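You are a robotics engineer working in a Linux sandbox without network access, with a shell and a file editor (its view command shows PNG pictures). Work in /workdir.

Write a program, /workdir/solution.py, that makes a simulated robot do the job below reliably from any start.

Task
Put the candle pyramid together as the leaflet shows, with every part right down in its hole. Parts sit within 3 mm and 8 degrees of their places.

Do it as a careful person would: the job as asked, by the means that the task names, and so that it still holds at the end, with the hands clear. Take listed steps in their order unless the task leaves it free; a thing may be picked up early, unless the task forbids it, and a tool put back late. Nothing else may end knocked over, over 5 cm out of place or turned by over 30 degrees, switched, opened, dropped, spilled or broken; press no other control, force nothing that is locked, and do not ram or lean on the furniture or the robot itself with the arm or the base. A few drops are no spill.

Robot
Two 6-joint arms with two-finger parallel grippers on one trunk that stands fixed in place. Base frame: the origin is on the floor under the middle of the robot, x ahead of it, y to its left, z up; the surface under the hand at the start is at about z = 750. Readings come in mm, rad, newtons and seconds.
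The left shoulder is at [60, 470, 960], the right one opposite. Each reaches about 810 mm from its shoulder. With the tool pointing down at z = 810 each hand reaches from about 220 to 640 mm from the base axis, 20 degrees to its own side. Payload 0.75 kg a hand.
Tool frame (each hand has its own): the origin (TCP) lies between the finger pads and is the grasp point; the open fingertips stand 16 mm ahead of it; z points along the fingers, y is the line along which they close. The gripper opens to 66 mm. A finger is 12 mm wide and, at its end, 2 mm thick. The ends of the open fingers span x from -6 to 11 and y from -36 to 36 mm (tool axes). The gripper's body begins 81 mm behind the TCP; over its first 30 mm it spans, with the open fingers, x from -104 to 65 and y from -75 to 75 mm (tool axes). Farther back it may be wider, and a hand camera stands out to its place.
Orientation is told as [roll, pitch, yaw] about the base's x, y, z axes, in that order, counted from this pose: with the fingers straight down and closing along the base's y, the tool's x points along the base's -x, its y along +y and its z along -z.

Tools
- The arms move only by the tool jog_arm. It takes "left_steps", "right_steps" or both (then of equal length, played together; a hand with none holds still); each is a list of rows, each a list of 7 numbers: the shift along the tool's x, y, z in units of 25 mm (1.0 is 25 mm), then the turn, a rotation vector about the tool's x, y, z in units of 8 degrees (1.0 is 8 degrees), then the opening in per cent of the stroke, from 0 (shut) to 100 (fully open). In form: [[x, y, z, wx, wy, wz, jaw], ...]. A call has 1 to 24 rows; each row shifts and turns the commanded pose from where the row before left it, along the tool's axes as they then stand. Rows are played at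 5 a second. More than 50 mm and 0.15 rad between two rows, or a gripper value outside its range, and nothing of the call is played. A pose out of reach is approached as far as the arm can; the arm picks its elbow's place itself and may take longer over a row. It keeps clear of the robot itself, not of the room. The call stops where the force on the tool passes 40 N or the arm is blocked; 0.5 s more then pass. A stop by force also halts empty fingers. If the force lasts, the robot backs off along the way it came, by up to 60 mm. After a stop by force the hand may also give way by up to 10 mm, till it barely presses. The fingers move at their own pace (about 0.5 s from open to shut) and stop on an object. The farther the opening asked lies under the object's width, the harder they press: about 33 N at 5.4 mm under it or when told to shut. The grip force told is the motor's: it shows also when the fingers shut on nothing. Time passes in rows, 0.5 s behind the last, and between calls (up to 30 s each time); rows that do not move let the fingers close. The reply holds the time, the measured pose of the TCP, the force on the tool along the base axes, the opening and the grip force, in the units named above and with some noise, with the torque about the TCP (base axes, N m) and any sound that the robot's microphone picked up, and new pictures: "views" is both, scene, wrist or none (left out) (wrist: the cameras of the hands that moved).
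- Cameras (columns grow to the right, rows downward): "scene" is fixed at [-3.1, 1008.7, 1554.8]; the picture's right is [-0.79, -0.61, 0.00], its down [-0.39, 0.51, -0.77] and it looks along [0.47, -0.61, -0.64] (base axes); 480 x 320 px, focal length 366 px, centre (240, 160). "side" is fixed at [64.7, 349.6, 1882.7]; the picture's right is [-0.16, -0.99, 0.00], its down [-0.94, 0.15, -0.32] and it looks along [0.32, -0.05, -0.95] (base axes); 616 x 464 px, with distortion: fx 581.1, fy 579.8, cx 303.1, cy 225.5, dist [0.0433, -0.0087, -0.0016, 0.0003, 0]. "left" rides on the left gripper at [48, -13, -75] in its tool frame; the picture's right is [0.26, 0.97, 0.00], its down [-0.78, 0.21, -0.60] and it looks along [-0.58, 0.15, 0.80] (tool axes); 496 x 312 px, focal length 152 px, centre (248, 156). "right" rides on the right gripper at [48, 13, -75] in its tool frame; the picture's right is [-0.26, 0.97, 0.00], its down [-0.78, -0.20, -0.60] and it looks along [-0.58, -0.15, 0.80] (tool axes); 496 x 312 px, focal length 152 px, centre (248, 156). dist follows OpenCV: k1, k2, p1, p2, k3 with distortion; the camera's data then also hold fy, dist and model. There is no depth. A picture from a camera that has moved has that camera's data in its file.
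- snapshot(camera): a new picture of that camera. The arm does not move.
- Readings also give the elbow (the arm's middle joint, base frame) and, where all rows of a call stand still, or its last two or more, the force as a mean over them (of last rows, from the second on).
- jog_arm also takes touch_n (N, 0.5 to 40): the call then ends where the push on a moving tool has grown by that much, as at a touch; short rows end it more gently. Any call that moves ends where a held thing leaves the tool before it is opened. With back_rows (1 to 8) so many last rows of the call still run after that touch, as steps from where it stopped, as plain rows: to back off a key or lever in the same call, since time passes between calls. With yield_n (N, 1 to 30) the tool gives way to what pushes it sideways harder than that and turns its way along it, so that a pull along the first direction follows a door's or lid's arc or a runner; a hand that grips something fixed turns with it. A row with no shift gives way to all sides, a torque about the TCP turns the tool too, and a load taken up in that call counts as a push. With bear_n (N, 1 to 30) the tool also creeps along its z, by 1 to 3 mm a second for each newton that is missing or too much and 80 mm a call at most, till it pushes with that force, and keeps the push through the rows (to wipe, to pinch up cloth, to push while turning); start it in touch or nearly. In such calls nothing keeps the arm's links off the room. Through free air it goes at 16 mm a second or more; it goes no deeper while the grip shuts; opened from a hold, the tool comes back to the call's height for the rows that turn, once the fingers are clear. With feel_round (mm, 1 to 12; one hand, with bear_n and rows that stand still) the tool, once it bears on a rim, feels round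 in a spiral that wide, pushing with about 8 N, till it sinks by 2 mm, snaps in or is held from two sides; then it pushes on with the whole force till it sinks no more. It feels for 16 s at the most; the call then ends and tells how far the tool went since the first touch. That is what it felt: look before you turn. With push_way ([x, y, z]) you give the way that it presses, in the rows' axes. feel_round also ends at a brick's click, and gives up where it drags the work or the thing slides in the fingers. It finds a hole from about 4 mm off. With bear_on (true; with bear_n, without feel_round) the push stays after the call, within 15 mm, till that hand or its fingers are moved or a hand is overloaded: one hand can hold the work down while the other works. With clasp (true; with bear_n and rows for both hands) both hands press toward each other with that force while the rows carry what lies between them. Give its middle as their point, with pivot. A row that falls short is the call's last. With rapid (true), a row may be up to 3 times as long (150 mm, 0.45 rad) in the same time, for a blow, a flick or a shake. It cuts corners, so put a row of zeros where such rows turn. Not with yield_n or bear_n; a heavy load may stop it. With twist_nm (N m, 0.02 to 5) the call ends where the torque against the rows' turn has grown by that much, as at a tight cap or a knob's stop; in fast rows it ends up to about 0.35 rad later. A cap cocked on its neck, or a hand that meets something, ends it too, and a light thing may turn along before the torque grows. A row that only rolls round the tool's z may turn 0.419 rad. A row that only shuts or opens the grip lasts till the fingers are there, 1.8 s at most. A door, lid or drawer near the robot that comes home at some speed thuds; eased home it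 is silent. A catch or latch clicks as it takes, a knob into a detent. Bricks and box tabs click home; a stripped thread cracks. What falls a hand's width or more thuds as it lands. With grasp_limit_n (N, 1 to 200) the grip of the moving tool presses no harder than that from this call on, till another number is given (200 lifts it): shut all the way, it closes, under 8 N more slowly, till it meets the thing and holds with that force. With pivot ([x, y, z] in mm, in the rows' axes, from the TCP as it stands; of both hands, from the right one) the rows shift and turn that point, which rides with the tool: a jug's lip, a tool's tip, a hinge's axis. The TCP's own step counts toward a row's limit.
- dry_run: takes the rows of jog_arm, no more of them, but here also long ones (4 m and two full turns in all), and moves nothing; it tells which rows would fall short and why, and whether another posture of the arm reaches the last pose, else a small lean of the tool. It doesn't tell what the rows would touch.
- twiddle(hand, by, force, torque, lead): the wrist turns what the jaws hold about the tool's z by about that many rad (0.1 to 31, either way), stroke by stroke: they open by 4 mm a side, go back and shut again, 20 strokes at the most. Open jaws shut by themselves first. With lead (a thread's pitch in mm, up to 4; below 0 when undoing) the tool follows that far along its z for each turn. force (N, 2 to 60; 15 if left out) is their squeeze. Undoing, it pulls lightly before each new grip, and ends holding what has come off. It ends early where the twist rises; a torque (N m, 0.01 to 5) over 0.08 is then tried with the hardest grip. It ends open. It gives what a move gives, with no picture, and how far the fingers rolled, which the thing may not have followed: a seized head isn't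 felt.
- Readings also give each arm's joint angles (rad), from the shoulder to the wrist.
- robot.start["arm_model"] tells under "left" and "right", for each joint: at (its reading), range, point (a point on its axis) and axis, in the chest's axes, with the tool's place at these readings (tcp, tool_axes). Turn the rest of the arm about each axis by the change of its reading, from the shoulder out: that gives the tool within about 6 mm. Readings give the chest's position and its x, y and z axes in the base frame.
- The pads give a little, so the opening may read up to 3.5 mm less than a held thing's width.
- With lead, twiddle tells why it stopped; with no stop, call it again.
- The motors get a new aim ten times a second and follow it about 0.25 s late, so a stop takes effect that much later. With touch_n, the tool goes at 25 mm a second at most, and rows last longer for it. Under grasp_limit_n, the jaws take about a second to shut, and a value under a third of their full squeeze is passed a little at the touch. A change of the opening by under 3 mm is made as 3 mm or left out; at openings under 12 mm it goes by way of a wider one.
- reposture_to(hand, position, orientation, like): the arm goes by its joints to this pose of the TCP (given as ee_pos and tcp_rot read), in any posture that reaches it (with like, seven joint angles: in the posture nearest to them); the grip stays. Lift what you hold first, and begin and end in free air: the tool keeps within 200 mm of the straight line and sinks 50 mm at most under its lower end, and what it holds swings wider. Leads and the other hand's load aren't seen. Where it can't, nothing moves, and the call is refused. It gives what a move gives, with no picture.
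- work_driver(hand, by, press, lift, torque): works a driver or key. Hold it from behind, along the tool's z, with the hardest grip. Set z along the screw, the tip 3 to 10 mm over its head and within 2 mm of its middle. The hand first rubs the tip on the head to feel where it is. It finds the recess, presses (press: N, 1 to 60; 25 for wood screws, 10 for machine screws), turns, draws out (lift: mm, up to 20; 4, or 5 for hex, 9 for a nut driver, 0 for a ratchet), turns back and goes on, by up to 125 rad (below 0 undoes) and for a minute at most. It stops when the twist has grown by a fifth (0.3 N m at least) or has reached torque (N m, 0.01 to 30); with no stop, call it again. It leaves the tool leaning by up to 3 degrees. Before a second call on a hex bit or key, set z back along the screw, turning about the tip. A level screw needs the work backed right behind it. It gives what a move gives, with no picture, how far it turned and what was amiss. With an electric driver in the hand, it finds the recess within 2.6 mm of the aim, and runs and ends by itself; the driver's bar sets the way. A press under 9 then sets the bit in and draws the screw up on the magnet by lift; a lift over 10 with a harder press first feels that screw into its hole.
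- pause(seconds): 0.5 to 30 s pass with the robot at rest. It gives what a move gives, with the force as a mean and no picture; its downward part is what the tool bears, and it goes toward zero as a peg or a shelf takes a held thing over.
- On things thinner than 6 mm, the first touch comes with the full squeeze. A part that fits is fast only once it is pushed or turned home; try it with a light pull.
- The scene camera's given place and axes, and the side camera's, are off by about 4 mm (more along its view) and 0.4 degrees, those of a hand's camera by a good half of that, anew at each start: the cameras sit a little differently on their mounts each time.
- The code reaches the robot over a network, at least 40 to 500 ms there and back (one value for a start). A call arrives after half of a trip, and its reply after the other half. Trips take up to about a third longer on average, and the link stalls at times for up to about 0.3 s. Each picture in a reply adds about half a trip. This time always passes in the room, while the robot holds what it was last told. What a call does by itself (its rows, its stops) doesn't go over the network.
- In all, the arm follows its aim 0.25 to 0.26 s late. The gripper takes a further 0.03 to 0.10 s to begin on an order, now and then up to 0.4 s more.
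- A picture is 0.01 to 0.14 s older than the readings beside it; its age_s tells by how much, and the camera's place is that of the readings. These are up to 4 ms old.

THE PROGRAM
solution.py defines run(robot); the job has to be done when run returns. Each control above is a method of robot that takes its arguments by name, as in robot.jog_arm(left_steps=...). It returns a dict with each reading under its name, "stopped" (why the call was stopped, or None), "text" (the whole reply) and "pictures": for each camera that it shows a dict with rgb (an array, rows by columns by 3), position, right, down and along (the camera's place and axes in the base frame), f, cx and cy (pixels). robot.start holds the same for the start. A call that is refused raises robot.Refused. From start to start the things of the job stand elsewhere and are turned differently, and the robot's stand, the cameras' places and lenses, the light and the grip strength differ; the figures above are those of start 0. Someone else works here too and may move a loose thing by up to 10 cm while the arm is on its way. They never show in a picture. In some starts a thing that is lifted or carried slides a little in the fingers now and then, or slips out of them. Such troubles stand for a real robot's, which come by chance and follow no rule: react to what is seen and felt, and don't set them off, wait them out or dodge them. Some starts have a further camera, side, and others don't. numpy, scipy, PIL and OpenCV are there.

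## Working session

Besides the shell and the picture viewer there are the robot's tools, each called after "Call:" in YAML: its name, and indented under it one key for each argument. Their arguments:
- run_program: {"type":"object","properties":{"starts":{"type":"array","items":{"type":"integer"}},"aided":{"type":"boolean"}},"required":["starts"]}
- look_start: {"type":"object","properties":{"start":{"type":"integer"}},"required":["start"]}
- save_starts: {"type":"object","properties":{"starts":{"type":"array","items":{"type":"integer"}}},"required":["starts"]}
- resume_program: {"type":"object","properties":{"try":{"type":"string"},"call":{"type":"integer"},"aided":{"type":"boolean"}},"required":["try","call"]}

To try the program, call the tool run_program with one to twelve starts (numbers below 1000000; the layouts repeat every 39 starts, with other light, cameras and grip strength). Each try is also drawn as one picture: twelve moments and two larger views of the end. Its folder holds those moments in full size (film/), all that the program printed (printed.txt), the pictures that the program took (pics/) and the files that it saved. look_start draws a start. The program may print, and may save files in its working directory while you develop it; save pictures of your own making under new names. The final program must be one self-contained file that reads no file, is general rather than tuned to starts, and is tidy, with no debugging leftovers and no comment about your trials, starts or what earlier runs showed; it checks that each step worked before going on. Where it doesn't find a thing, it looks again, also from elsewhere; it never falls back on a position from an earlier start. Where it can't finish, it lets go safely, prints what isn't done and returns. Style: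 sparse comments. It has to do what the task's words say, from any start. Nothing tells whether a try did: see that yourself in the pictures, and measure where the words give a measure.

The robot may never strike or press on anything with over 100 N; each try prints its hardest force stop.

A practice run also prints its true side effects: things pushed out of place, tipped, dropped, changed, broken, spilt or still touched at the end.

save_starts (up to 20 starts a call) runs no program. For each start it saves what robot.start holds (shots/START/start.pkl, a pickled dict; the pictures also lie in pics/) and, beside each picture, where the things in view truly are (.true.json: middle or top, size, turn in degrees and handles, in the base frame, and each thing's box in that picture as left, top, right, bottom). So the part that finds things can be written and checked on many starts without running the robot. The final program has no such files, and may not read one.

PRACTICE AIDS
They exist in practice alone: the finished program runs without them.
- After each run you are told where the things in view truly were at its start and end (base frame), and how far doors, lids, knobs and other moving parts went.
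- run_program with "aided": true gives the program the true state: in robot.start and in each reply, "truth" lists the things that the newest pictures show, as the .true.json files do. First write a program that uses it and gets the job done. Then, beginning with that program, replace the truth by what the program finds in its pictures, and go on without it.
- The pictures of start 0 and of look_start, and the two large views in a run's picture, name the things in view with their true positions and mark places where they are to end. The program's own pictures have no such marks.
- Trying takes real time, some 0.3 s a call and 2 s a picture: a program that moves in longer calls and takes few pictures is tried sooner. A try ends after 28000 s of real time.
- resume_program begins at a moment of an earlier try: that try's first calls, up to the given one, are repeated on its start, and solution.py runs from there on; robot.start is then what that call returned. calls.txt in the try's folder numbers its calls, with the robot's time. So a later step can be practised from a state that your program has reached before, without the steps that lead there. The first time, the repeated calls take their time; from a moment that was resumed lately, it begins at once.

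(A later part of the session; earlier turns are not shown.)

```bash
cd /workdir && cat src/a_geo.py src/b_parts.py
```

```text
import contextlib
import itertools
import math

import cv2
import numpy as np
from scipy.spatial import ConvexHull

X, Y, Z = np.eye(3)
DEG = math.pi / 180
MAT, TABLE, RACK, BOARD, BRASS, CREAM, WHITE, RED, GREEN, BLACK, STEEL, HOLE, OTHER = range(13)


# ---------------------------------------------------------------- poses

def norm(v):
    return float(np.linalg.norm(v))


def unit(v):
    v = np.asarray(v, float)
    return v / (np.linalg.norm(v, axis=-1, keepdims=True) + 1e-12)


def dot(a, b):
    return np.einsum('...i,...i->...', a, b)


def cross(a, b):
    a, b, ahead, behind = np.asarray(a), np.asarray(b), [1, 2, 0], [2, 0, 1]
    return a[..., ahead] * b[..., behind] - a[..., behind] * b[..., ahead]


def rot(v):
    return cv2.Rodrigues(np.asarray(v, float))[0]


def rotvec(R):
    v = np.array([R[2, 1] - R[1, 2], R[0, 2] - R[2, 0], R[1, 0] - R[0, 1]]) / 2
    s, c = norm(v), (np.trace(R) - 1) / 2
    if c < -0.99:
        return cv2.Rodrigues(np.ascontiguousarray(R))[0].ravel()
    return v * (math.atan2(s, c) / s if s > 1e-12 else 1.0)


def pose(p=(0, 0, 0), R=None):
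    T = np.eye(4)
    T[:3, 3] = p
    if R is not None:
        T[:3, :3] = R
    return T


def spin(angle, axis=Z, about=(0, 0, 0)):
    R = rot(np.asarray(axis, float) * angle)
    return pose(np.asarray(about, float) - R @ about, R)


def inv(T):
    return pose(-T[:3, :3].T @ T[:3, 3], T[:3, :3].T)


def apply(T, P):
    return np.asarray(P, float) @ T[:3, :3].T + T[:3, 3]


def shifted(T, d):
    return pose(T[:3, 3] + d, T[:3, :3])


def nudge(T, d):
    """Shift by d[:3] and turn by d[3:] about the pose's own origin, in the outer axes."""
    return pose(T[:3, 3] + d[:3], rot(d[3:]) @ T[:3, :3])


def gap(T, T0):
    return np.r_[T[:3, 3] - T0[:3, 3], rotvec(T[:3, :3] @ T0[:3, :3].T)]


def angle(a, b):
    return math.atan2(norm(cross(a, b)), float(np.dot(a, b)))


def swing(a, b):
    axis = cross(a, b)
    if norm(axis) < 1e-9:
        axis = cross(a, X if abs(a[0]) < 0.9 else Y)
    return rot(unit(axis) * angle(a, b))


def wrap(a, period=2 * math.pi):
    return (a + period / 2) % period - period / 2


# ---------------------------------------------------------------- shapes

def polygon(r, n, turn=0.0):
    return [(r * math.cos(a), r * math.sin(a)) for a in np.arange(n) * 2 * math.pi / n + turn]


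class Shape:
    """A union of cone frustums and convex hulls, with the edges that a camera can see on it."""

    def __init__(self, step=2.0):
        self.step = step
        self.cones, self.hulls, self.edges = [], [], []

    def _edge(self, P, tangent, n1, n2, spacing, colour):
        parts = np.broadcast_arrays(P, tangent, n1, n2)
        self.edges.append(np.c_[np.hstack(parts), np.tile([spacing, colour], (len(P), 1))])

    def _circle(self, r):
        a = np.linspace(0, 2 * math.pi, int(np.clip(round(r * 1.6 / self.step) * 4, 12, 120)), endpoint=False)
        return np.c_[np.cos(a), np.sin(a), 0 * a], np.c_[-np.sin(a), np.cos(a), 0 * a]

    def _line(self, a, b):
        n = int(max(2, round(norm(b - a) / self.step)))
        return a + np.outer((np.arange(n) + 0.5) / n, b - a), unit(b - a), norm(b - a) / n

    def lathe(self, colour, profile, at=(0, 0, 0)):
        at = np.array(at, float)
        full = np.array([(0, profile[0][1]), *profile, (0, profile[-1][1])], float)
        slope = unit(np.diff(full, axis=0))
        for (r0, z0), (r1, z1) in zip(profile, profile[1:]):
            if z1 > z0:
                self.cones.append([*(at + z0 * Z), *Z, r0, r1, z1 - z0, colour])
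        for (r, z), a, b in zip(full[1:], slope, slope[1:]):
            if r > 0.5 and a[0] * b[1] - a[1] * b[0] > 0.05:
                out, along = self._circle(r)
                self._edge(at + r * out + z * Z, along, out * a[1] - Z * a[0], out * b[1] - Z * b[0],
                           2 * math.pi * r / len(out), -1)
        return self

    def hull(self, colour, points, edges=True):
        points = np.asarray(points, float)
        h = ConvexHull(points)
        _, first = np.unique(np.round(h.equations, 5) + 0.0, axis=0, return_index=True)
        self.hulls.append((h.equations[first], points, colour))
        found = {}
        for f, (corners, others) in enumerate(zip(h.simplices, h.neighbors)):
            for k, g in enumerate(others):
                if edges and h.equations[f, :3] @ h.equations[g, :3] < 0.9995:
                    found[tuple(sorted(np.delete(corners, k)))] = h.equations[f, :3], h.equations[g, :3]
        for (i, j), normals in sorted(found.items()):
            P, along, spacing = self._line(points[i], points[j])
            self._edge(P, along, *normals, spacing, -1)
        return self

    def prism(self, colour, outline, z0, z1, T=np.eye(4), edges=True):
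        return self.hull(colour, apply(T, [(x, y, z) for z in (z0, z1) for x, y in outline]), edges)

    def box(self, colour, xs, ys, zs, T=np.eye(4), edges=True):
        return self.hull(colour, apply(T, list(itertools.product(xs, ys, zs))), edges)

    def hole(self, at, r, facing=Z, colour=HOLE):
        out, along = self._circle(r)
        self._edge(np.add(at, r * out), along, facing, out, 2 * math.pi * r / len(out), colour)
        return self

    def slot(self, xs, ys, z, T=np.eye(4)):
        corners = apply(T, [(xs[0], ys[0], z), (xs[1], ys[0], z), (xs[1], ys[1], z), (xs[0], ys[1], z)])
        for a, b in zip(corners, np.roll(corners, -1, 0)):
            P, along, spacing = self._line(a, b)
            self._edge(P, along, Z, cross(along, Z), spacing, HOLE)
        return self

    def done(self):
        self.cones = np.array(self.cones, float).reshape(-1, 10)
        self.edges = np.vstack(self.edges) if self.edges else np.zeros((0, 14))
        c = self.cones
        balls = [np.c_[c[:, :3] + c[:, 3:6] * c[:, 8:9] / 2, np.hypot(c[:, 6:8].max(1), c[:, 8] / 2)]]
        for _, points, _ in self.hulls:
            middle = (points.min(0) + points.max(0)) / 2
            balls.append([[*middle, np.linalg.norm(points - middle, axis=1).max()]])
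        self.balls = np.vstack(balls)
        self.colours = np.r_[c[:, 9], [h[2] for h in self.hulls]].astype(int)
        low, high = (self.balls[:, :3] - self.balls[:, 3:]).min(0), (self.balls[:, :3] + self.balls[:, 3:]).max(0)
        self.middle = (low + high) / 2
        self.radius = (np.linalg.norm(self.balls[:, :3] - self.middle, axis=1) + self.balls[:, 3]).max()
        counts = np.maximum(1, np.round(c[:, 8] / self.step)).astype(int)
        self.flanks = np.array([(k, (i + 0.5) / n, side, c[k, 8] / n) for k, n in enumerate(counts)
                                for i in range(n) for side in (-1, 1)]).reshape(-1, 4)
        return self

    def surface(self, spacing):
        """Points spread over the shape's skin, and their colours."""
        found = []
        for *at, _, _, _, r0, r1, h, colour in self.cones:
            profile = np.array([(0, 0), (r0, 0), (r1, h), (0, h)])
            for a, b in zip(profile, profile[1:]):
                for r, z in np.linspace(a, b, 2 + int(norm(b - a) / spacing)):
                    ring = np.array(polygon(r, 3 + int(6.3 * r / spacing)))
                    found.append(np.c_[ring + at[:2], np.tile((at[2] + z, colour), (len(ring), 1))])
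        for _, points, colour in self.hulls:
            for a, b, c in points[ConvexHull(points).simplices]:
                n = 1 + int(max(norm(b - a), norm(c - a), norm(c - b)) / spacing)
                u, v = np.nonzero(np.add.outer(np.arange(n + 1), np.arange(n + 1)) <= n)
                found.append(np.c_[a + np.outer(u / n, b - a) + np.outer(v / n, c - a), np.full(len(u), colour)])
        found = np.vstack(found)
        found = found[np.argsort(-np.linalg.norm(found[:, :3] - self.middle, axis=1))]
        found = found[np.unique(np.floor(found[:, :3] / spacing), axis=0, return_index=True)[1]]
        found = found[self.distance(found[:, :3], 1.0) > -0.3]
        return found[:, :3], found[:, 3].astype(int)

    def outline(self, eye):
        """Edge points with their tangent, outward way, spacing, the colour inside a mark and whether they count."""
        e = self.edges
        sight = eye - e[:, :3]
        f1, f2 = dot(e[:, 6:9], sight), dot(e[:, 9:12], sight)
        mark = e[:, 13] >= 0
        usable = np.where(mark, f1 > 0.15 * np.linalg.norm(sight, axis=1), f1 * f2 < 0)
        out = np.where(mark[:, None], e[:, 9:12], e[:, 6:9] + e[:, 9:12])
        k, share, side, spacing = self.flanks.T
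        c = self.cones[k.astype(int)]
        axis, slope = c[:, 3:6], (c[:, 7] - c[:, 6]) / c[:, 8]
        v = eye - c[:, :3]
        height = dot(v, axis)
        v = v - height[:, None] * axis
        cos = (c[:, 6] + slope * height) / (np.linalg.norm(v, axis=1) + 1e-9)
        seen, cos, v = np.abs(cos) < 0.97, np.clip(cos, -1, 1), unit(v)
        way = cos[:, None] * v + (side * np.sqrt(1 - cos ** 2))[:, None] * cross(axis, v)
        h = share * c[:, 8]
        P = c[:, :3] + h[:, None] * axis + (c[:, 6] + slope * h)[:, None] * way
        return (np.vstack([e[:, :3], P]), np.vstack([e[:, 3:6], unit(axis + slope[:, None] * way)]),
                np.vstack([out, way - slope[:, None] * axis]), np.r_[e[:, 12], spacing],
                np.r_[e[:, 13], -np.ones(len(P))].astype(int), np.r_[usable, seen])

    def cast(self, eye, rays):
        """Distance along each unit ray to the shape, and the colour met."""
        depth, colour = np.full(len(rays), np.inf), np.full(len(rays), OTHER)
        v = self.balls[:, :3] - eye
        ahead = rays @ v.T
        outside = dot(v, v) - self.balls[:, 3] ** 2
        i, k = np.nonzero((outside < 0) | ((ahead > 0) & (ahead ** 2 > outside)))
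        t = np.full(len(i), np.inf)
        round_ = k < len(self.cones)
        with np.errstate(all='ignore'):
            t[round_] = self._meet_cones(eye, rays[i[round_]], self.cones[k[round_]])
            for h in np.unique(k[~round_]):
                planes, m = self.hulls[h - len(self.cones)][0], k == h
                rate = rays[i[m]] @ planes[:, :3].T
                reach = -(planes[:, :3] @ eye + planes[:, 3]) / rate
                enter = np.where(rate < 0, reach, -np.inf).max(1)
                leave = np.where(rate >= 0, reach, np.inf).min(1)
                t[m] = np.where((enter < leave) & (enter > 0), enter, np.inf)
        order = np.argsort(-t)
        order = order[np.isfinite(t[order])]
        depth[i[order]], colour[i[order]] = t[order], self.colours[k[order]]
        return depth, colour

    @staticmethod
    def _meet_cones(eye, d, c):
        o, axis, slope = eye - c[:, :3], c[:, 3:6], (c[:, 7] - c[:, 6]) / c[:, 8]
        oz, dz = dot(o, axis), dot(d, axis)
        r, dr = c[:, 6] + slope * oz, slope * dz
        A, B, C = 1 - dz ** 2 - dr ** 2, dot(o, d) - oz * dz - r * dr, dot(o, o) - oz ** 2 - r ** 2
        best = np.full(len(d), np.inf)
        for t in ((-B - np.sqrt(B * B - A * C)) / A, (-B + np.sqrt(B * B - A * C)) / A):
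            best = np.where((t > 0) & (t < best) & (np.abs(oz + t * dz - c[:, 8] / 2) <= c[:, 8] / 2), t, best)
        for t in (-oz / dz, (c[:, 8] - oz) / dz):
            best = np.where((t > 0) & (t < best) & (A * t * t + 2 * B * t + C <= 0), t, best)
        return best

    def distance(self, P, within=30.0):
        """Signed distance of points from the shape, cut off at `within`."""
        best = np.full(len(P), within)
        b = self.balls
        i, k = np.nonzero(dot(P, P)[:, None] - 2 * P @ b[:, :3].T + dot(b[:, :3], b[:, :3]) < (b[:, 3] + within) ** 2)
        round_ = k < len(self.cones)
        c = self.cones[k[round_]]
        o = P[i[round_]] - c[:, :3]
        h = dot(o, c[:, 3:6])
        side = np.sqrt(np.maximum(dot(o, o) - h * h, 0)) - c[:, 6] - (c[:, 7] - c[:, 6]) * np.clip(h / c[:, 8], 0, 1)
        end = np.maximum(-h, h - c[:, 8])
        np.minimum.at(best, i[round_], np.where((side > 0) & (end > 0), np.hypot(side, end), np.maximum(side, end)))
        for h in np.unique(k[~round_]):
            planes, m = self.hulls[h - len(self.cones)][0], i[k == h]
            best[m] = np.minimum(best[m], (P[m] @ planes[:, :3].T + planes[:, 3]).max(1))
        return best


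def cast(bodies, eye, rays):
    """Nearest hit among (shape, pose) pairs: distance, colour and the body's index."""
    depth, colour, which = np.full(len(rays), np.inf), np.full(len(rays), OTHER), np.full(len(rays), -1)
    for n, (shape, T) in enumerate(bodies):
        v = apply(T, shape.middle) - eye
        outside = v @ v - shape.radius ** 2
        near = np.nonzero(rays @ v > math.sqrt(outside))[0] if outside > 0 else np.arange(len(rays))
        if len(near):
            t, c = shape.cast(apply(inv(T), eye), rays[near] @ T[:3, :3])
            m = t < depth[near]
            depth[near[m]], colour[near[m]], which[near[m]] = t[m], c[m], n
    return depth, colour, which


# ---------------------------------------------------------------- the kit (mm; origin under the middle of the base)

BOARD_TOP, POST_AT, CUP_AT, PEG_AT, SLOT_AT = 19.8, 48.0, 83.1, 34.0, 22.1
MAT_X, MAT_Y = (-234.4, 112.7), (-458.0, 416.6)
QUARTERS = np.arange(4) * math.pi / 2


def kit_shape():
    s = Shape(4.0).box(MAT, MAT_X, MAT_Y, (-2, 0))
    racks = [(-45.5, 169.8, 144.5, 15.1, 19.8), (-45.7, -245, 144.5, 15, 15.9), (64.5, -175.1, 19.9, 19.9, 29.8),
             (-170.2, -135.2, 20.1, 20.1, 19.6), (-193, 15.2, 12.6, 35.2, 8.1)]
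    racks += [(-185 + 89.5 * i, 262.6, 12, 21.9, 14.8) for i in range(2)]
    racks += [(-185 + 84.7 * i, -322.8, 12, 21.9, 14.8) for i in range(4)]
    for x, y, a, b, h in racks:
        s.box(RACK, (x - a, x + a), (y - b, y + b), (0, h))
    return s.done()


def base_shape():
    s = Shape(3.0).prism(BOARD, polygon(110.2, 8, math.pi / 8), 0, BOARD_TOP)
    for a in QUARTERS:
        cup = apply(spin(a), (CUP_AT, 0, 0))
        s.hole(apply(spin(a), (POST_AT, POST_AT, BOARD_TOP)), 5.0)
        s.lathe(BRASS, [(14.9, BOARD_TOP), (14.9, 23), (9.9, 23), (9.9, 33.9)], cup).hole(cup + 33.9 * Z, 7.2)
    return s.lathe(BRASS, [(11.1, BOARD_TOP), (11.1, 25.1)]).hole((0, 0, 25.1), 3.0).done()


def post_shape():
    return Shape().lathe(CREAM, [
        (4, 0), (5, 3), (5, 15), (9.1, 15), (9.1, 28.5), (6, 33), (9.2, 38), (7.6, 42.5), (7.5, 97), (9.2, 100),
        (6, 105.5), (9.1, 110), (9.1, 124), (4.1, 124), (4.1, 135.5), (1.5, 142.5)]).done()


def candle_shape():
    return Shape().lathe(RED, [(5.1, 0), (6.9, 4), (6.9, 65.2), (2.1, 70.3)]).done()


def fir_shape():
    s = Shape().lathe(CREAM, [(3, 0), (4, 2), (4, 8)]).lathe(BOARD, [(11.2, 8), (11.2, 11.8), (3.8, 11.8), (3.8, 16.6)])
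    return s.lathe(GREEN, [(13.2, 16.6), (13.2, 25), (10.8, 27), (10.8, 37.7), (7.7, 40), (7.7, 51.7), (2.6, 54),
                           (0.5, 64.5)]).done()


def snowman_shape():
    s = Shape().lathe(WHITE, [(3, 0), (4, 2), (4, 8), (9.6, 8), (13.6, 14.2), (13.6, 23.7), (8.7, 32.4), (10.4, 36.8),
                              (10.4, 43.3), (7, 48)])
    return s.lathe(BLACK, [(10.6, 48), (10.6, 49.6), (7.2, 49.6), (7.2, 62.4)]).done()


def disc_shape():
    s = Shape(3.0).lathe(STEEL, [(1, 0), (2.6, 5), (2.6, 19)]).lathe(WHITE, [(50.8, 19), (50.8, 27.3)])
    s.lathe(CREAM, [(7.9, 27.3), (7.9, 49)]).hole((0, 0, 49), 3.1)
    return s.hole((PEG_AT, 0, 27.3), 3.8).hole((-PEG_AT, 0, 27.3), 3.8).done()


def cross_shape():
    s = Shape()
    end = [(67.8 + 12.2 * math.cos(a), 12.2 * math.sin(a)) for a in np.linspace(-1, 1, 9) * math.pi / 2]
    for a in (1, 3):
        s.prism(RED, end + [(-x, y) for x, y in end], 0, 10.5, spin(a * math.pi / 4))
    s.lathe(RED, [(24, 0), (24, 10.5)]).hole((0, 0, 10.5), 3.3)
    for a in QUARTERS:
        s.hole(apply(spin(a), (POST_AT, POST_AT, 10.5)), 4.1)
    return s.done()


def hub_shape():
    s = Shape().lathe(STEEL, [(1, 0), (2.6, 5), (2.6, 104)])
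    s.lathe(CREAM, [(9.4, 104), (9.4, 128.2), (34.1, 128.2), (34.1, 146.2)])
    s.lathe(RED, [(7.1, 146.2), (7.1, 166), (2.6, 173)])
    for k in range(6):
        s.slot((SLOT_AT - 7.1, SLOT_AT + 7.1), (-2.1, 2.1), 146.2, spin(k * math.pi / 3))
    return s.done()


def vane_shape():
    s = Shape().box(CREAM, (-7.1, 44), (-2.1, 2.1), (0, 12.6)).box(CREAM, (-7.1, 7.1), (-2.1, 2.1), (-15, 0))
    edge = [(36, 11), (92, 22.3), (98, 20.8), (102.5, 16), (104, 8)]
    return s.prism(CREAM, edge + [(x, -y) for x, y in edge], -1.4, 1.4, pose((0, 0, 6.3), rot(X * 29 * DEG))).done()


PAD = np.array([2.5, 0, 10])


def tool(heading, tilt=0.0):
    """Fingers down, then tipped by `tilt` toward `heading`; the camera is on the near side."""
    return rot(Z * heading) @ rot(-Y * tilt) @ np.diag([-1.0, 1, -1])


class Grasp:
    """The tool's pose on a part, the part's width there and how little that hold is liked."""

    def __init__(self, at, heading, tilt, width, cost, short=0):
        self.T = pose(at, tool(heading, tilt * DEG)) @ pose(-PAD - short * Z)
        self.width, self.cost = width, cost + short / 4


def round_grasps(*places, best=20):
    return [Grasp((0, 0, h), 0, tilt, width, cost + abs(tilt - best) / 30 + 1.5 * (tilt < 0), short)
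            for h, width, cost, steepest, flattest in places for tilt in (-15, -5, 5, 15, *range(-140, 141, 10))
            for short in (0, 3.5) if steepest <= abs(tilt) <= flattest and (not short or abs(tilt) >= 40)]


class Kind:
    """A sort of part. Its origin is the tip that goes into a hole; `folds` is its symmetry, 0 if it is round."""

    def __init__(self, name, shape, count, folds, key, rests, holders, grasps):
        self.name, self.shape, self.count, self.folds, self.key = name, shape, count, folds, np.array(key, float)
        self.rests, self.holders, self.grasps = [rot(np.array(r) * DEG) for r in rests], holders, grasps
        self.points = shape.surface(4.0)[0]
        skin, colours = shape.surface(2.0)
        pick = np.random.default_rng(0).permutation(len(skin))[:170]
        self.skin, self.colours = skin[pick], colours[pick]
        self.normals = unit(np.stack([shape.distance(self.skin + d) - shape.distance(self.skin - d)
                                      for d in 0.4 * np.eye(3)], 1))
        self.colour = np.bincount(colours).argmax()
        self.lying = next((R for R in self.rests if abs(R[2, 2]) < 0.25), None)

    def look_alikes(self, T):
        """This pose, and those that a rough look may take for it."""
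        if self is CROSS and T[2, 2] < 0:
            return [T @ spin(math.pi, X, (0, 0, 5.25))]
        if self in (POST, CANDLE) and abs(T[2, 2]) < 0.7:
            return [T, T @ spin(math.pi, X, self.shape.middle)]
        if self is VANE:
            return [T, T @ spin(math.pi, X, (0, 0, 6.3))]
        return [T]

    def spins(self):
        return np.arange(self.folds or 36) * 2 * math.pi / (self.folds or 36)


def tipped(*angles):
    return [(0, a, 0) for a in angles]


RACK_X = (-165, -85, -5, 75)
DISC = Kind('snow disc', disc_shape(), 1, 0, (0, 0, 25), tipped(0, 21, 35), [(pose((-170.2, -135, 0)), 19)],
            round_grasps((40, 15.8, 0, 0, 50), best=10))
FIR = Kind('fir', fir_shape(), 1, 0, (0, 0, 30), tipped(0, 101), [(pose((-192.8, 15.2 + y, -0.6)), 8) for y in (22, -22)],
           round_grasps((35.5, 21.6, 0, 0, 100), (48.5, 15.4, 0.3, 0, 100), (22, 26.4, 1, 50, 110)))
SNOWMAN = Kind('snowman', snowman_shape(), 1, 0, (0, 0, 22), tipped(0, 95), FIR.holders,
               round_grasps((44, 20.8, 0, 0, 40), (58.5, 14.4, 0.4, 0, 90), (20, 27.2, 1, 40, 110)))
POST = Kind('post', post_shape(), 4, 0, (0, 0, 70), tipped(0, 90), [(pose((x, 170, 4.6)), 15) for x in RACK_X],
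            round_grasps((118, 18.2, 0, 0, 90), (75, 15, 0.6, 20, 110), (52, 15, 1.2, 70, 110)))
CROSS = Kind('cross frame', cross_shape(), 1, 4, (0, 0, 8), tipped(0), [], [
    Grasp(rot(Z * a) @ (r, 0, 10.5), a + heading, tilt, width, cost + abs(tilt - 5) / 30)
    for a, r, width, cost in ((0, 0, 48, 0), (math.pi / 4, 38, 24.4, 0.8)) for heading in (0, math.pi)[:1 + (r > 0)]
    for tilt in range(-20, 51, 10)])
CANDLE = Kind('candle', candle_shape(), 4, 0, (0, 0, 40), tipped(0, 90), [(pose((x, -245, 0)), 16) for x in RACK_X],
              round_grasps((59, 13.8, 0, 0, 110), (65, 13.8, 0.6, 0, 100), (42, 13.8, 0.5, 20, 110), (20, 13.8, 1, 70, 110)))
HUB = Kind('hub shaft', hub_shape(), 1, 0, (0, 0, 137), tipped(0, 78, 90, 139), [(pose((64.5, -175.1, -0.5)), 30)],
           round_grasps((159, 14.2, 0, 0, 70), (112, 18.8, 1.5, 90, 140), best=25))
VANE = Kind('vane', vane_shape(), 6, 1, (72, 0, 6), [(roll, 0, 0) for roll in (0, -29, -70, 70, 151, 180)],
            [(pose((x, y, 16.2), rot(Z * math.copysign(math.pi / 2, y)) @ rot(Y * 3.5 * DEG)), 13.6)
             for x, y in [(-185.3 + 89.6 * i, 255) for i in range(2)] + [(-185 + 84.7 * i, -315.2) for i in range(4)]],
            [Grasp((min(x, 23 - min(tilt * math.cos(heading), 0) ** 2 / 380), 0, 10.5), heading, tilt, 4.2,
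                   cost + abs(tilt - 10) / 30 + (tilt < 0))
             for x, cost in ((10, 0), (23, 0.4)) for heading in (0, math.pi) for tilt in range(-50, 61, 10)])
VANE.lying = rot(Y * 10.5 * DEG) @ rot(X * -25 * DEG)
FINIAL = [Grasp((0, 0, h), 0, tilt, 14.2, abs(tilt - 15) / 30 + (h - 160) / 8)
          for h in (160, 164, 167, 169) for tilt in range(-10, 51, 10)]
KINDS = DISC, CROSS, HUB, VANE, POST, SNOWMAN, FIR, CANDLE
```

```bash
cd /workdir && cat src/c_vision.py src/d_arm.py
```

```text
# ---------------------------------------------------------------- seeing

# Material, mean of (log R/G, log B/G, log brightness) against the mat's, Cholesky factor of the spread; in hundredths.
COLOURS = np.array([
    (MAT, 7, 1, -66, 10, 0, 7, -7, -8, 30),
    (MAT, 0, 1, 6, 7, 2, 4, 3, 2, 22),
    (TABLE, 92, -45, 7, 11, -6, 11, -2, -7, 37),
    (TABLE, 73, -44, 66, 11, -4, 7, 0, -1, 21),
    (RACK, 86, -23, -121, 12, -4, 12, 12, 6, 38),
    (RACK, 95, -26, -30, 8, -4, 8, -1, 2, 24),
    (BOARD, 132, -65, -13, 11, -4, 12, 0, 4, 18),
    (BOARD, 117, -43, -81, 20, -15, 15, -27, 20, 47),
    (BRASS, 113, -106, -101, 16, 6, 30, -11, -14, 24),
    (BRASS, 98, -98, -30, 13, -11, 26, -19, 12, 30),
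    (CREAM, 43, 22, 128, 6, -1, 6, 1, -8, 20),
    (CREAM, 48, -6, 110, 7, -5, 11, 0, 9, 24),
    (CREAM, 59, -25, 64, 9, -6, 8, -21, 15, 35),
    (WHITE, 37, 36, 138, 6, -1, 5, -1, 3, 24),
    (WHITE, 49, 20, 106, 9, 0, 10, -1, 30, 32),
    (RED, 235, 6, -113, 25, 7, 12, 10, -11, 27),
    (RED, 246, 12, -67, 28, 4, 7, -9, 0, 24),
    (RED, 242, 12, -21, 29, -2, 6, -4, 3, 15),
    (GREEN, -45, -64, -122, 21, 16, 15, -2, -6, 44),
    (GREEN, -58, -66, -44, 25, 22, 7, 22, 5, 34),
    (BLACK, 47, 20, -147, 6, -2, 7, -2, 3, 38),
    (BLACK, 54, 8, -3, 25, -23, 25, -44, 0, 76),
    (STEEL, 45, 0, -30, 12, -5, 18, 0, 0, 70),
], float)
RNG = np.random.default_rng(0)


class Node:
    """A pose relative to a parent, with the shape that stands there."""

    def __init__(self, T, parent=None, shape=None):
        self.T, self.parent, self.shape = T, parent, shape

    def world(self):
        return self.T if self.parent is None else self.parent.world() @ self.T

    def rides_on(self, node):
        return self is node or (self.parent is not None and self.parent.rides_on(node))


def spread(shift, turn):
    return np.diag(np.r_[np.broadcast_to(shift, 3), np.broadcast_to(turn, 3) * DEG] ** 2.0)


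def sliding(shift, turn):
    return spread((shift, shift, 0.01), (0.01, 0.01, turn))


def mat_colour(rgb):
    r, g, b = rgb.reshape(-1, 3).T.astype(float)
    green = (g > 1.1 * r) & (g > 1.15 * b) & (g < 1.9 * r) & (g < 1.9 * b) & (g > 35)
    return np.median(rgb.reshape(-1, 3)[green], 0) if green.sum() > 1500 else None


def materials(rgb, mat):
    """For each pixel, how well it matches each material (0 to 255)."""
    rgb = cv2.GaussianBlur(rgb.astype(np.float32), (0, 0), 0.5)
    log = (np.log((rgb + 12) / (340 - rgb)) - np.log((mat + 12) / (340 - mat))).astype(np.float32)
    mix = np.array([[1, -1, 0], [0, -1, 1], [1 / 3, 1 / 3, 1 / 3]])
    like = np.zeros((OTHER + 1, *rgb.shape[:2]), np.float32)
    for row in COLOURS:
        L = np.zeros((3, 3))
        L[np.tril_indices(3)] = row[4:] * 0.013
        d = cv2.transform(log, np.linalg.solve(L, np.c_[mix, -row[1:4] / 100]))
        t = 1 / (1 + cv2.transform(d * d, np.ones((1, 3)) / 6))
        like[int(row[0])] += (t * t) ** 2 * np.float32(np.linalg.det(L) ** -0.5)
    like[OTHER] = 0.15
    return (np.sqrt(like / like.sum(0)) * 255).astype(np.uint8)


class View:
    """One picture, the node of its camera and the nodes of the things that stood there."""

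    def __init__(self, picture, camera, mat, bodies, hand=None):
        self.rgb, self.camera, self.bodies, self.hand = picture['rgb'], camera, bodies, hand
        self.f = np.array([picture['f'], picture.get('fy', picture['f'])])
        self.c = np.array([picture['cx'], picture['cy']]) - 0.5
        if picture.get('dist') is not None:
            lens = np.array([[self.f[0], 0, self.c[0]], [0, self.f[1], self.c[1]], [0, 0, 1]])
            self.rgb = cv2.undistort(self.rgb, lens, np.array(picture['dist'], float))
        self.size = np.array(self.rgb.shape[1::-1]) - (0, 12 if hand else 0)
        self.match = materials(self.rgb, mat)

    def eye(self):
        return self.camera.world()[:3, 3]

    def project(self, P):
        Q = apply(inv(self.camera.world()), P)
        return Q[..., :2] / np.maximum(Q[..., 2:], 1e-3) * self.f + self.c, Q[..., 2]

    def inside(self, uv, border=3):
        return ((uv > border) & (uv < self.size - 1 - border)).all(-1)

    def rays(self, uv):
        return unit(np.c_[(uv - self.c) / self.f, np.ones(len(uv))]) @ self.camera.world()[:3, :3].T

    def cast(self, uv, without=()):
        bodies = [b for b in self.bodies if b not in without]
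        depth, colour, which = cast([(b.shape, b.world()) for b in bodies], self.eye(), self.rays(uv))
        return depth, colour, np.array([self.bodies.index(b) for b in bodies] + [-1])[which]

    def lookup(self, colour, uv):
        u, v = (np.clip(np.rint(uv[..., k]), 0, self.size[k] - 1).astype(int) for k in (0, 1))
        return self.match[colour, v, u] * np.float32(1 / 255)


class Edges:
    """Points on the outlines of some bodies that a view should show, with the materials on both sides."""

    def __init__(self, view, targets, spacing=2.0):
        self.view, eye = view, view.eye()
        found = [np.zeros((0, 11))]
        for body in targets:
            if body in view.bodies:
                T = body.world()
                P, tangent, out, step, mark, usable = body.shape.outline(apply(inv(T), eye))
                W = apply(T, P)
                uv, depth = view.project(W)
                k = np.nonzero(usable & (depth > 10) & view.inside(uv))[0]
                along, across = (view.project(W[k] + 0.1 * d[k] @ T[:3, :3].T)[0] - uv[k] for d in (tangent, out))
                n = unit(along[:, ::-1] * (1, -1))
                n *= np.sign(dot(n, across))[:, None]
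                length = np.linalg.norm(along, axis=1) * 10 * step[k]
                rows = np.c_[W[k], uv[k], n, mark[k], depth[k], np.full(len(k), view.bodies.index(body)), length]
                found.append(rows[k * 0.618034 % 1 < length / spacing])
        rows = np.vstack(found)
        n, mark = len(rows), rows[:, 7] >= 0
        depth, colour, which = view.cast(np.vstack([rows[:, 3:5] - 0.3 * rows[:, 5:7], rows[:, 3:5] + 0.9 * rows[:, 5:7]]))
        far = np.linalg.norm(rows[:, :3] - eye, axis=1)
        seen = (which[:n] == rows[:, 9]) & (np.abs(depth[:n] - far) < 6 + 0.06 * far)
        seen &= mark | ((depth[n:] > far - 1) & (colour[n:] != colour[:n]))
        self.inner, self.outer = np.where(mark, rows[:, 7], colour[:n]).astype(int)[seen], colour[n:][seen]
        rows = rows[seen]
        self.W, self.uv, self.normal, self.depth = rows[:, :3], rows[:, 3:5], rows[:, 5:7], rows[:, 8]
        self.body = rows[:, 9].astype(int)

    def rates(self, node, way):
        """Pixels that each point moves along `way` per nudge of a node."""
        view = self.view
        g = np.c_[way * view.f, -dot(way, self.uv - view.c)] / self.depth[:, None] @ view.camera.world()[:3, :3].T
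        frame = np.eye(3) if node.parent is None else node.parent.world()[:3, :3]
        sign = np.array([b.rides_on(node) for b in view.bodies], float)[self.body] - view.camera.rides_on(node)
        return np.c_[g @ frame, cross(self.W - node.world()[:3, 3], g) @ frame] * sign[:, None]

    def search(self, reach):
        """Offset of the best fitting edge along each normal, and its quality from 0 to 1."""
        s = np.arange(-reach - 3, reach + 3.1, 0.5)
        uv = (self.uv[:, None] + self.normal[:, None] * s[:, None]).astype(np.float32)
        rgb = cv2.remap(self.view.rgb, uv[..., 0], uv[..., 1], cv2.INTER_CUBIC, borderMode=cv2.BORDER_REPLICATE)
        step = rgb[:, 2:].astype(np.float32) - rgb[:, :-2]
        sharp = np.linalg.norm(step, axis=2)
        a, b = self.view.lookup(self.inner[:, None], uv), self.view.lookup(self.outer[:, None], uv)
        a, b = a / (a + b + 0.15), b / (a + b + 0.15)
        a[(self.inner == HOLE) | (self.inner == STEEL)] = 0.6
        b = np.where((self.outer == OTHER)[:, None], 0.8 - 0.8 * a, b)
        i = np.arange(6, len(s) - 6)
        within, beyond = (a[:, i - 2] + a[:, i - 4]) / 2, (b[:, i + 3] + b[:, i + 5]) / 2
        peak = (sharp[:, i - 1] >= sharp[:, i - 2]) & (sharp[:, i - 1] > sharp[:, i])
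        peak &= (self.inner != HOLE)[:, None] | (step[:, i - 1].sum(2) > 0)
        quality = peak * np.minimum(1.6 * within, 1) * np.minimum(0.25 + 1.3 * beyond, 1)
        quality *= np.clip((sharp[:, i - 1] - 3) / (sharp[:, i - 1] + 8) * 1.3, 0, 1)
        best, n = (quality * np.exp(-0.7 * (s[i] / reach) ** 2)).argmax(1), np.arange(len(a))
        lo, mid, hi = (sharp[n, i[best] - 1 + d] for d in (-1, 0, 1))
        return s[i[best]] + np.clip(0.25 * (lo - hi) / np.minimum(lo - 2 * mid + hi, -1e-6), -0.5, 0.5), quality[n, best]


ROUGH, FINE = ((10, 5), (7, 3), (5, 2)), ((4, 1.5), (3, 1.0), (2, 0.6), (2, 0.5))


def fit(views, targets, priors, stages=FINE):
    """Moves the nodes in priors (node: mean, covariance) till the targets' outlines lie on the pictures' edges.

    Outlines may swell a little, in pixels and in mm, so that a part's thickness isn't taken for its distance."""
    nodes = list(priors)
    for reach, scale in stages:
        H, b = np.eye(6 * len(nodes) + 2) / 0.4 ** 2, np.zeros(6 * len(nodes) + 2)
        for k, (mean, cov) in enumerate(priors.values()):
            part = slice(6 * k, 6 * k + 6)
            H[part, part] = np.linalg.inv(cov)
            b[part] = H[part, part] @ gap(mean, nodes[k].T)
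        rows = [np.zeros((0, len(b) + 2))]
        for view in views:
            e = Edges(view, targets)
            if len(e.uv):
                rates = [e.rates(node, e.normal) for node in nodes]
                rows.append(np.column_stack([*e.search(reach), *rates, np.ones(len(e.uv)), view.f[0] / e.depth]))
        rows = np.vstack(rows)
        r, quality, J, x = rows[:, 0], rows[:, 1], rows[:, 2:], np.zeros(len(b))
        for _ in range(3):
            w = quality / (1 + ((r - J @ x) / scale) ** 2) ** 2 / max(scale, 0.8) ** 2
            total = H + J.T @ (J * w[:, None])
            x = np.linalg.solve(total, b + J.T @ (w * r))
        for node, d in zip(nodes, x[:-2].reshape(-1, 6)):
            node.T = nudge(node.T, d)
    cov = np.linalg.inv(total)
    return {node: cov[6 * k:6 * k + 6, 6 * k:6 * k + 6] for k, node in enumerate(nodes)}


def support(views, targets):
    """Share of the targets' outline that the pictures bear out, and the number of points tried."""
    good = count = 0
    for view in views:
        e = Edges(view, targets)
        if len(e.uv):
            r, quality = e.search(2)
            good += (np.minimum(quality * 2.5, 1) / (1 + (r / 0.9) ** 4)).sum()
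            count += len(r)
    return good / (count + 3), count


def align(views, targets, node, cov, tries=500):
    """Coarse search for a node's pose by the materials on both sides of the outlines."""
    sets = []
    for view in views:
        e = Edges(view, targets, 4.0)
        k = RNG.permutation(len(e.uv))[:max(60, 300 // len(views))]
        if len(k):
            J = np.stack([e.rates(node, np.broadcast_to(way, e.uv.shape)) for way in np.eye(2)], 1)
            sets.append((view, e.uv[k], e.normal[k], J[k], e.inner[k], e.outer[k]))
    best, root = np.zeros(6), np.linalg.cholesky(cov)
    for scale in (1.3, 1.0, 0.6, 0.35, 0.2, 0.1):
        x = best + RNG.normal(size=(tries, 6)) * RNG.uniform(0.3, scale + 0.3, (tries, 1)) * scale @ root.T
        x[0] = best
        score = -0.5 * (np.linalg.solve(root, x.T) ** 2).sum(0)
        for view, uv, normal, J, inner, outer in sets:
            at = uv + np.einsum('nij,tj->tni', J, x)
            margin = normal * (1.2 + 1.5 * scale)
            a, b = view.lookup(inner, at - margin), view.lookup(outer, at + margin)
            b = np.where(outer == OTHER, 1 - view.lookup(inner, at + margin), b)
            score += np.where(view.inside(at, 0), np.minimum(a + 0.1, 0.8) * np.minimum(b + 0.2, 0.8), 0.15).sum(1)
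        best = x[score.argmax()]
    node.T = nudge(node.T, best)


# ---------------------------------------------------------------- the arms

def finger_shape(side):
    def inner(z):
        return 0.75 + 0.087 * (15 - z)

    mirror, s = np.diag([1.0, side, 1, 1]), Shape(1.5)
    blade = [(x, inner(18) + t, 18) for x in (-2.2, 7.8) for t in (0, 1.4)]
    blade += [(x, y, z) for x, z in ((-26.2, -53.9), (19.5, -39.4)) for y in (inner(z), 26.8)]
    knuckle = [(17.4 + 10 * math.cos(a), -48.8 + 10 * math.sin(a)) for a in np.radians([-70, -25, 15, 50, 85])]
    s.hull(BLACK, apply(mirror, blade))
    s.hull(BLACK, apply(mirror, [(x, y, z) for x, z in knuckle + [(0, -50)] for y in (inner(z), 27)]), edges=False)
    s.box(BLACK, (-17, 19), (inner(-57), 27), (-90, -52), mirror, edges=False).done()
    s.edges = s.edges[(s.edges[:, 2] > -30) | ((s.edges[:, 2] > -48) & (s.edges[:, 0] < 0))]
    return s


FINGERS = {side: finger_shape(side) for side in (1, -1)}
PALM = Shape().box(OTHER, (-50, 50), (-75, 75), (-150, -81), edges=False).box(
    OTHER, (-104, 66), (-32, 32), (-150, -81), edges=False).box(
    OTHER, (32, 68), (-32, 32), (-90, -58), edges=False).lathe(OTHER, [(42, -235), (42, -150)]).done()
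LINK = Shape().lathe(OTHER, [(50, -30), (50, 310)]).done()
# How far each joint rests from its aim after it has turned down, and up; and how far that may differ.
LAG = np.radians([[0.3, 1.6, 0.9, 0.12, 0.14, 0.24], [-0.28, 0.27, 0.12, -0.12, -0.11, -0.2]])
LAG_RANGE = np.radians([0.15, 0.6, 0.35, 0.08, 0.12, 0.12])
WEIGHTS = np.array([[8.0], [8], [8.5]]) / 1000 * (np.arange(6) <= [[1], [2], [5]])
WRIST_SAG = np.radians([0, 0, 0, 0.78, 0.6, 0])
# Spread of the errors learnt from pictures: zero, give and gain of each joint, stand, tool, rest at this posture.
ERRORS = np.r_[np.array([1, 1, 1.2, 2.5, 2, 2.5, 0.01, 0.1, 0.2, 0.5, 0.7, 0.01, 0.4, 0.5, 0.3, 0.3, 0.5, 0.2]) * DEG,
               5, 4, 4, np.full(3, 0.4 * DEG), 1, 1, 2.5, np.full(3, 0.3 * DEG), 1, 1, 1, np.full(3, 0.22 * DEG)]


class Arm:
    def __init__(self, robot, side):
        self.robot, self.side = robot, side
        model = robot.start['arm_model'][side]
        points, axes, at, ranges = (np.delete(model[k], 2, 0) for k in ('point', 'axis', 'at', 'range'))
        self.signs = np.where([1, 0, 0, 1, 0, 1], np.sign(axes[0, 2]), 1.0)
        self.shoulder = points[1] + robot.start['chest position']
        upper = points[2] - points[1]
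        self.upper, self.fore, self.palm = norm(upper), norm(points[4] - points[2]), norm(model['tcp'] - points[4])
        self.crook = math.atan2((rot(-Z * at[0] * self.signs[0]) @ upper)[0], upper[2]) - at[1]
        self.low, self.high = ranges[:, 0] + 0.08, ranges[:, 1] - 0.08
        self.low[4] = 0.2
        self.lag = LAG.copy()
        self.errors, self.doubt = np.zeros(len(ERRORS)), np.diag(ERRORS ** 2)
        self.q, self.opening, self.node, self.body = None, 100.0, None, None
        self.read(robot.start)
        self.aim, self.in_step = self.q.copy(), False
        self.mount = inv(self.fk(self.q)) @ camera_pose(robot.start['pictures'][side])

    def frames(self, q):
        waist = rot(Z * q[0])
        fore = waist @ rot(Y * (q[1] + q[2]))
        rolled = fore @ rot(Z * q[3])
        R = rolled @ rot(Y * q[4]) @ rot(Z * q[5])
        elbow = self.shoulder + waist @ (math.sin(q[1] + self.crook), 0, math.cos(q[1] + self.crook)) * self.upper
        wrist = elbow + fore[:, 2] * self.fore
        return (pose(wrist + R[:, 2] * self.palm, R), np.array([self.shoulder] * 2 + [elbow] + [wrist] * 3),
                np.array([Z, waist[:, 1], waist[:, 1], fore[:, 2], rolled[:, 1], R[:, 2]]))

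    def fk(self, q):
        return self.frames(q)[0]

    def jacobian(self, q, point=(0, 0, 0)):
        T, points, axes = self.frames(q)
        return np.vstack([cross(axes, apply(T, point) - points).T, axes.T])

    def ik(self, T):
        w = T[:3, 3] - T[:3, 2] * self.palm - self.shoulder
        d, a, b = norm(w), self.upper, self.fore
        if not 100 < d < a + b - 0.5:
            return None
        down, q0 = math.atan2(math.hypot(w[0], w[1]), w[2]), math.atan2(w[1], w[0])
        q1 = down - math.acos((a * a + d * d - b * b) / (2 * a * d)) - self.crook
        pitch = down + math.acos((b * b + d * d - a * a) / (2 * b * d))
        R = (rot(Z * q0) @ rot(Y * pitch)).T @ T[:3, :3]
        return np.array([q0, q1, pitch - q1, math.atan2(R[1, 2], R[0, 2]), math.acos(np.clip(R[2, 2], -1, 1)),
                         math.atan2(R[2, 1], -R[2, 0])])

    def weight(self, q):
        """Rough torque of the arm's own weight at each joint, in N m."""
        T, points, axes = self.frames(q)
        middles = np.vstack([(points[1:3] + 2 * points[2:4]) / 3, points[3] + 75 * T[:3, 2]])
        return (WEIGHTS * dot(middles[:, None] - points, cross(axes, Z))).sum(0)

    def lags(self, q):
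        weight = self.weight(q)
        load = np.r_[1, np.clip(weight[1:3] / (6.5, 4.2), (0.3, 0.6), 2), 1, 1, 1]
        return self.lag * load + WRIST_SAG * weight

    def _joint_terms(self, q):
        return np.array([np.ones(6), self.weight(q), q - (0, 0.3, 1.3, 0, 1, 0)])

    def hand(self, q=None):
        """Where the tool truly is at these joint readings."""
        q, e = self.q if q is None else q, self.errors
        T = self.fk(q + (e[:18].reshape(3, 6) * self._joint_terms(q)).sum(0)) @ pose(e[24:27], rot(e[27:30]))
        return nudge(shifted(spin(1, e[21:24], self.shoulder) @ T, e[18:21]), e[30:])

    def error_rates(self):
        T, J = self.fk(self.q), self.jacobian(self.q)
        stand = np.eye(6)
        stand[:3, 3:] = cross(np.eye(3), T[:3, 3] - self.shoulder).T
        return np.hstack([*(J * t for t in self._joint_terms(self.q)), stand, np.kron(np.eye(2), T[:3, :3]), np.eye(6)])

    def belief(self):
        H = self.error_rates()
        return self.hand(), H @ self.doubt @ H.T + spread(0.12, 0.03)

    def learn(self, T, cov):
        """Takes in the tool's pose and its covariance after a fit that began from belief()."""
        mean, before = self.belief()
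        gain = self.doubt @ self.error_rates().T @ np.linalg.inv(before)
        self.errors = self.errors + gain @ gap(T, mean)
        self.doubt = self.doubt - gain @ (before - cov) @ gain.T
        self.errors[30:] += gap(T, self.hand())

    def lose_bearings(self):
        self.doubt[18:24, 18:24] += spread(3, (0.05, 0.05, 0.6))

    def solve(self, T):
        """Joint readings at which the tool truly stands at T, or None."""
        aim = T
        for _ in range(4):
            q = self.ik(aim)
            if q is None:
                return None
            miss = gap(T, self.hand(q))
            if norm(miss[:3]) < 0.03:
                break
            aim = nudge(aim, miss)
        return q if (q > self.low).all() and (q < self.high).all() else None

    def read(self, reply):
        q = np.delete(reply[self.side + '_joint angles'], 2) * self.signs
        roll, pitch, yaw = reply[self.side + '_tcp_rot']
        T = pose(reply[self.side + '_ee_pos'], rot(Z * yaw) @ rot(Y * pitch) @ rot(X * roll) @ np.diag([-1.0, 1, -1]))
        weights = np.array([8, 8, 8, 1500, 1500, 1500.0])
        J = self.jacobian(q) * weights[:, None]
        q = q + np.linalg.solve(J.T @ J + 2500 ** 2 * np.eye(6), J.T @ (weights * gap(T, self.fk(q))))
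        if self.q is not None:
            keep = np.where(np.arange(len(ERRORS)) < 30, 1, math.exp(-norm(q - self.q) / 0.8))
            self.errors = self.errors * keep
            self.doubt = self.doubt * np.outer(keep, keep) + np.diag((1 - keep ** 2) * ERRORS ** 2)
        self.q, self.width, self.reply = q, reply[self.side + '_gripper_width'], reply

    def links(self, q=None):
        _, points, _ = self.frames(self.q if q is None else q)
        return [pose(a, swing(Z, b - a)) for a, b in (points[1:3], points[2:4])]


def camera_pose(picture):
    U, _, V = np.linalg.svd(np.c_[picture['right'], picture['down'], picture['along']])
    return pose(picture['position'], U @ V)


def finger_nodes(hand, width):
    return [Node(pose((0, side * width / 2, 0)), hand, shape) for side, shape in FINGERS.items()]
```

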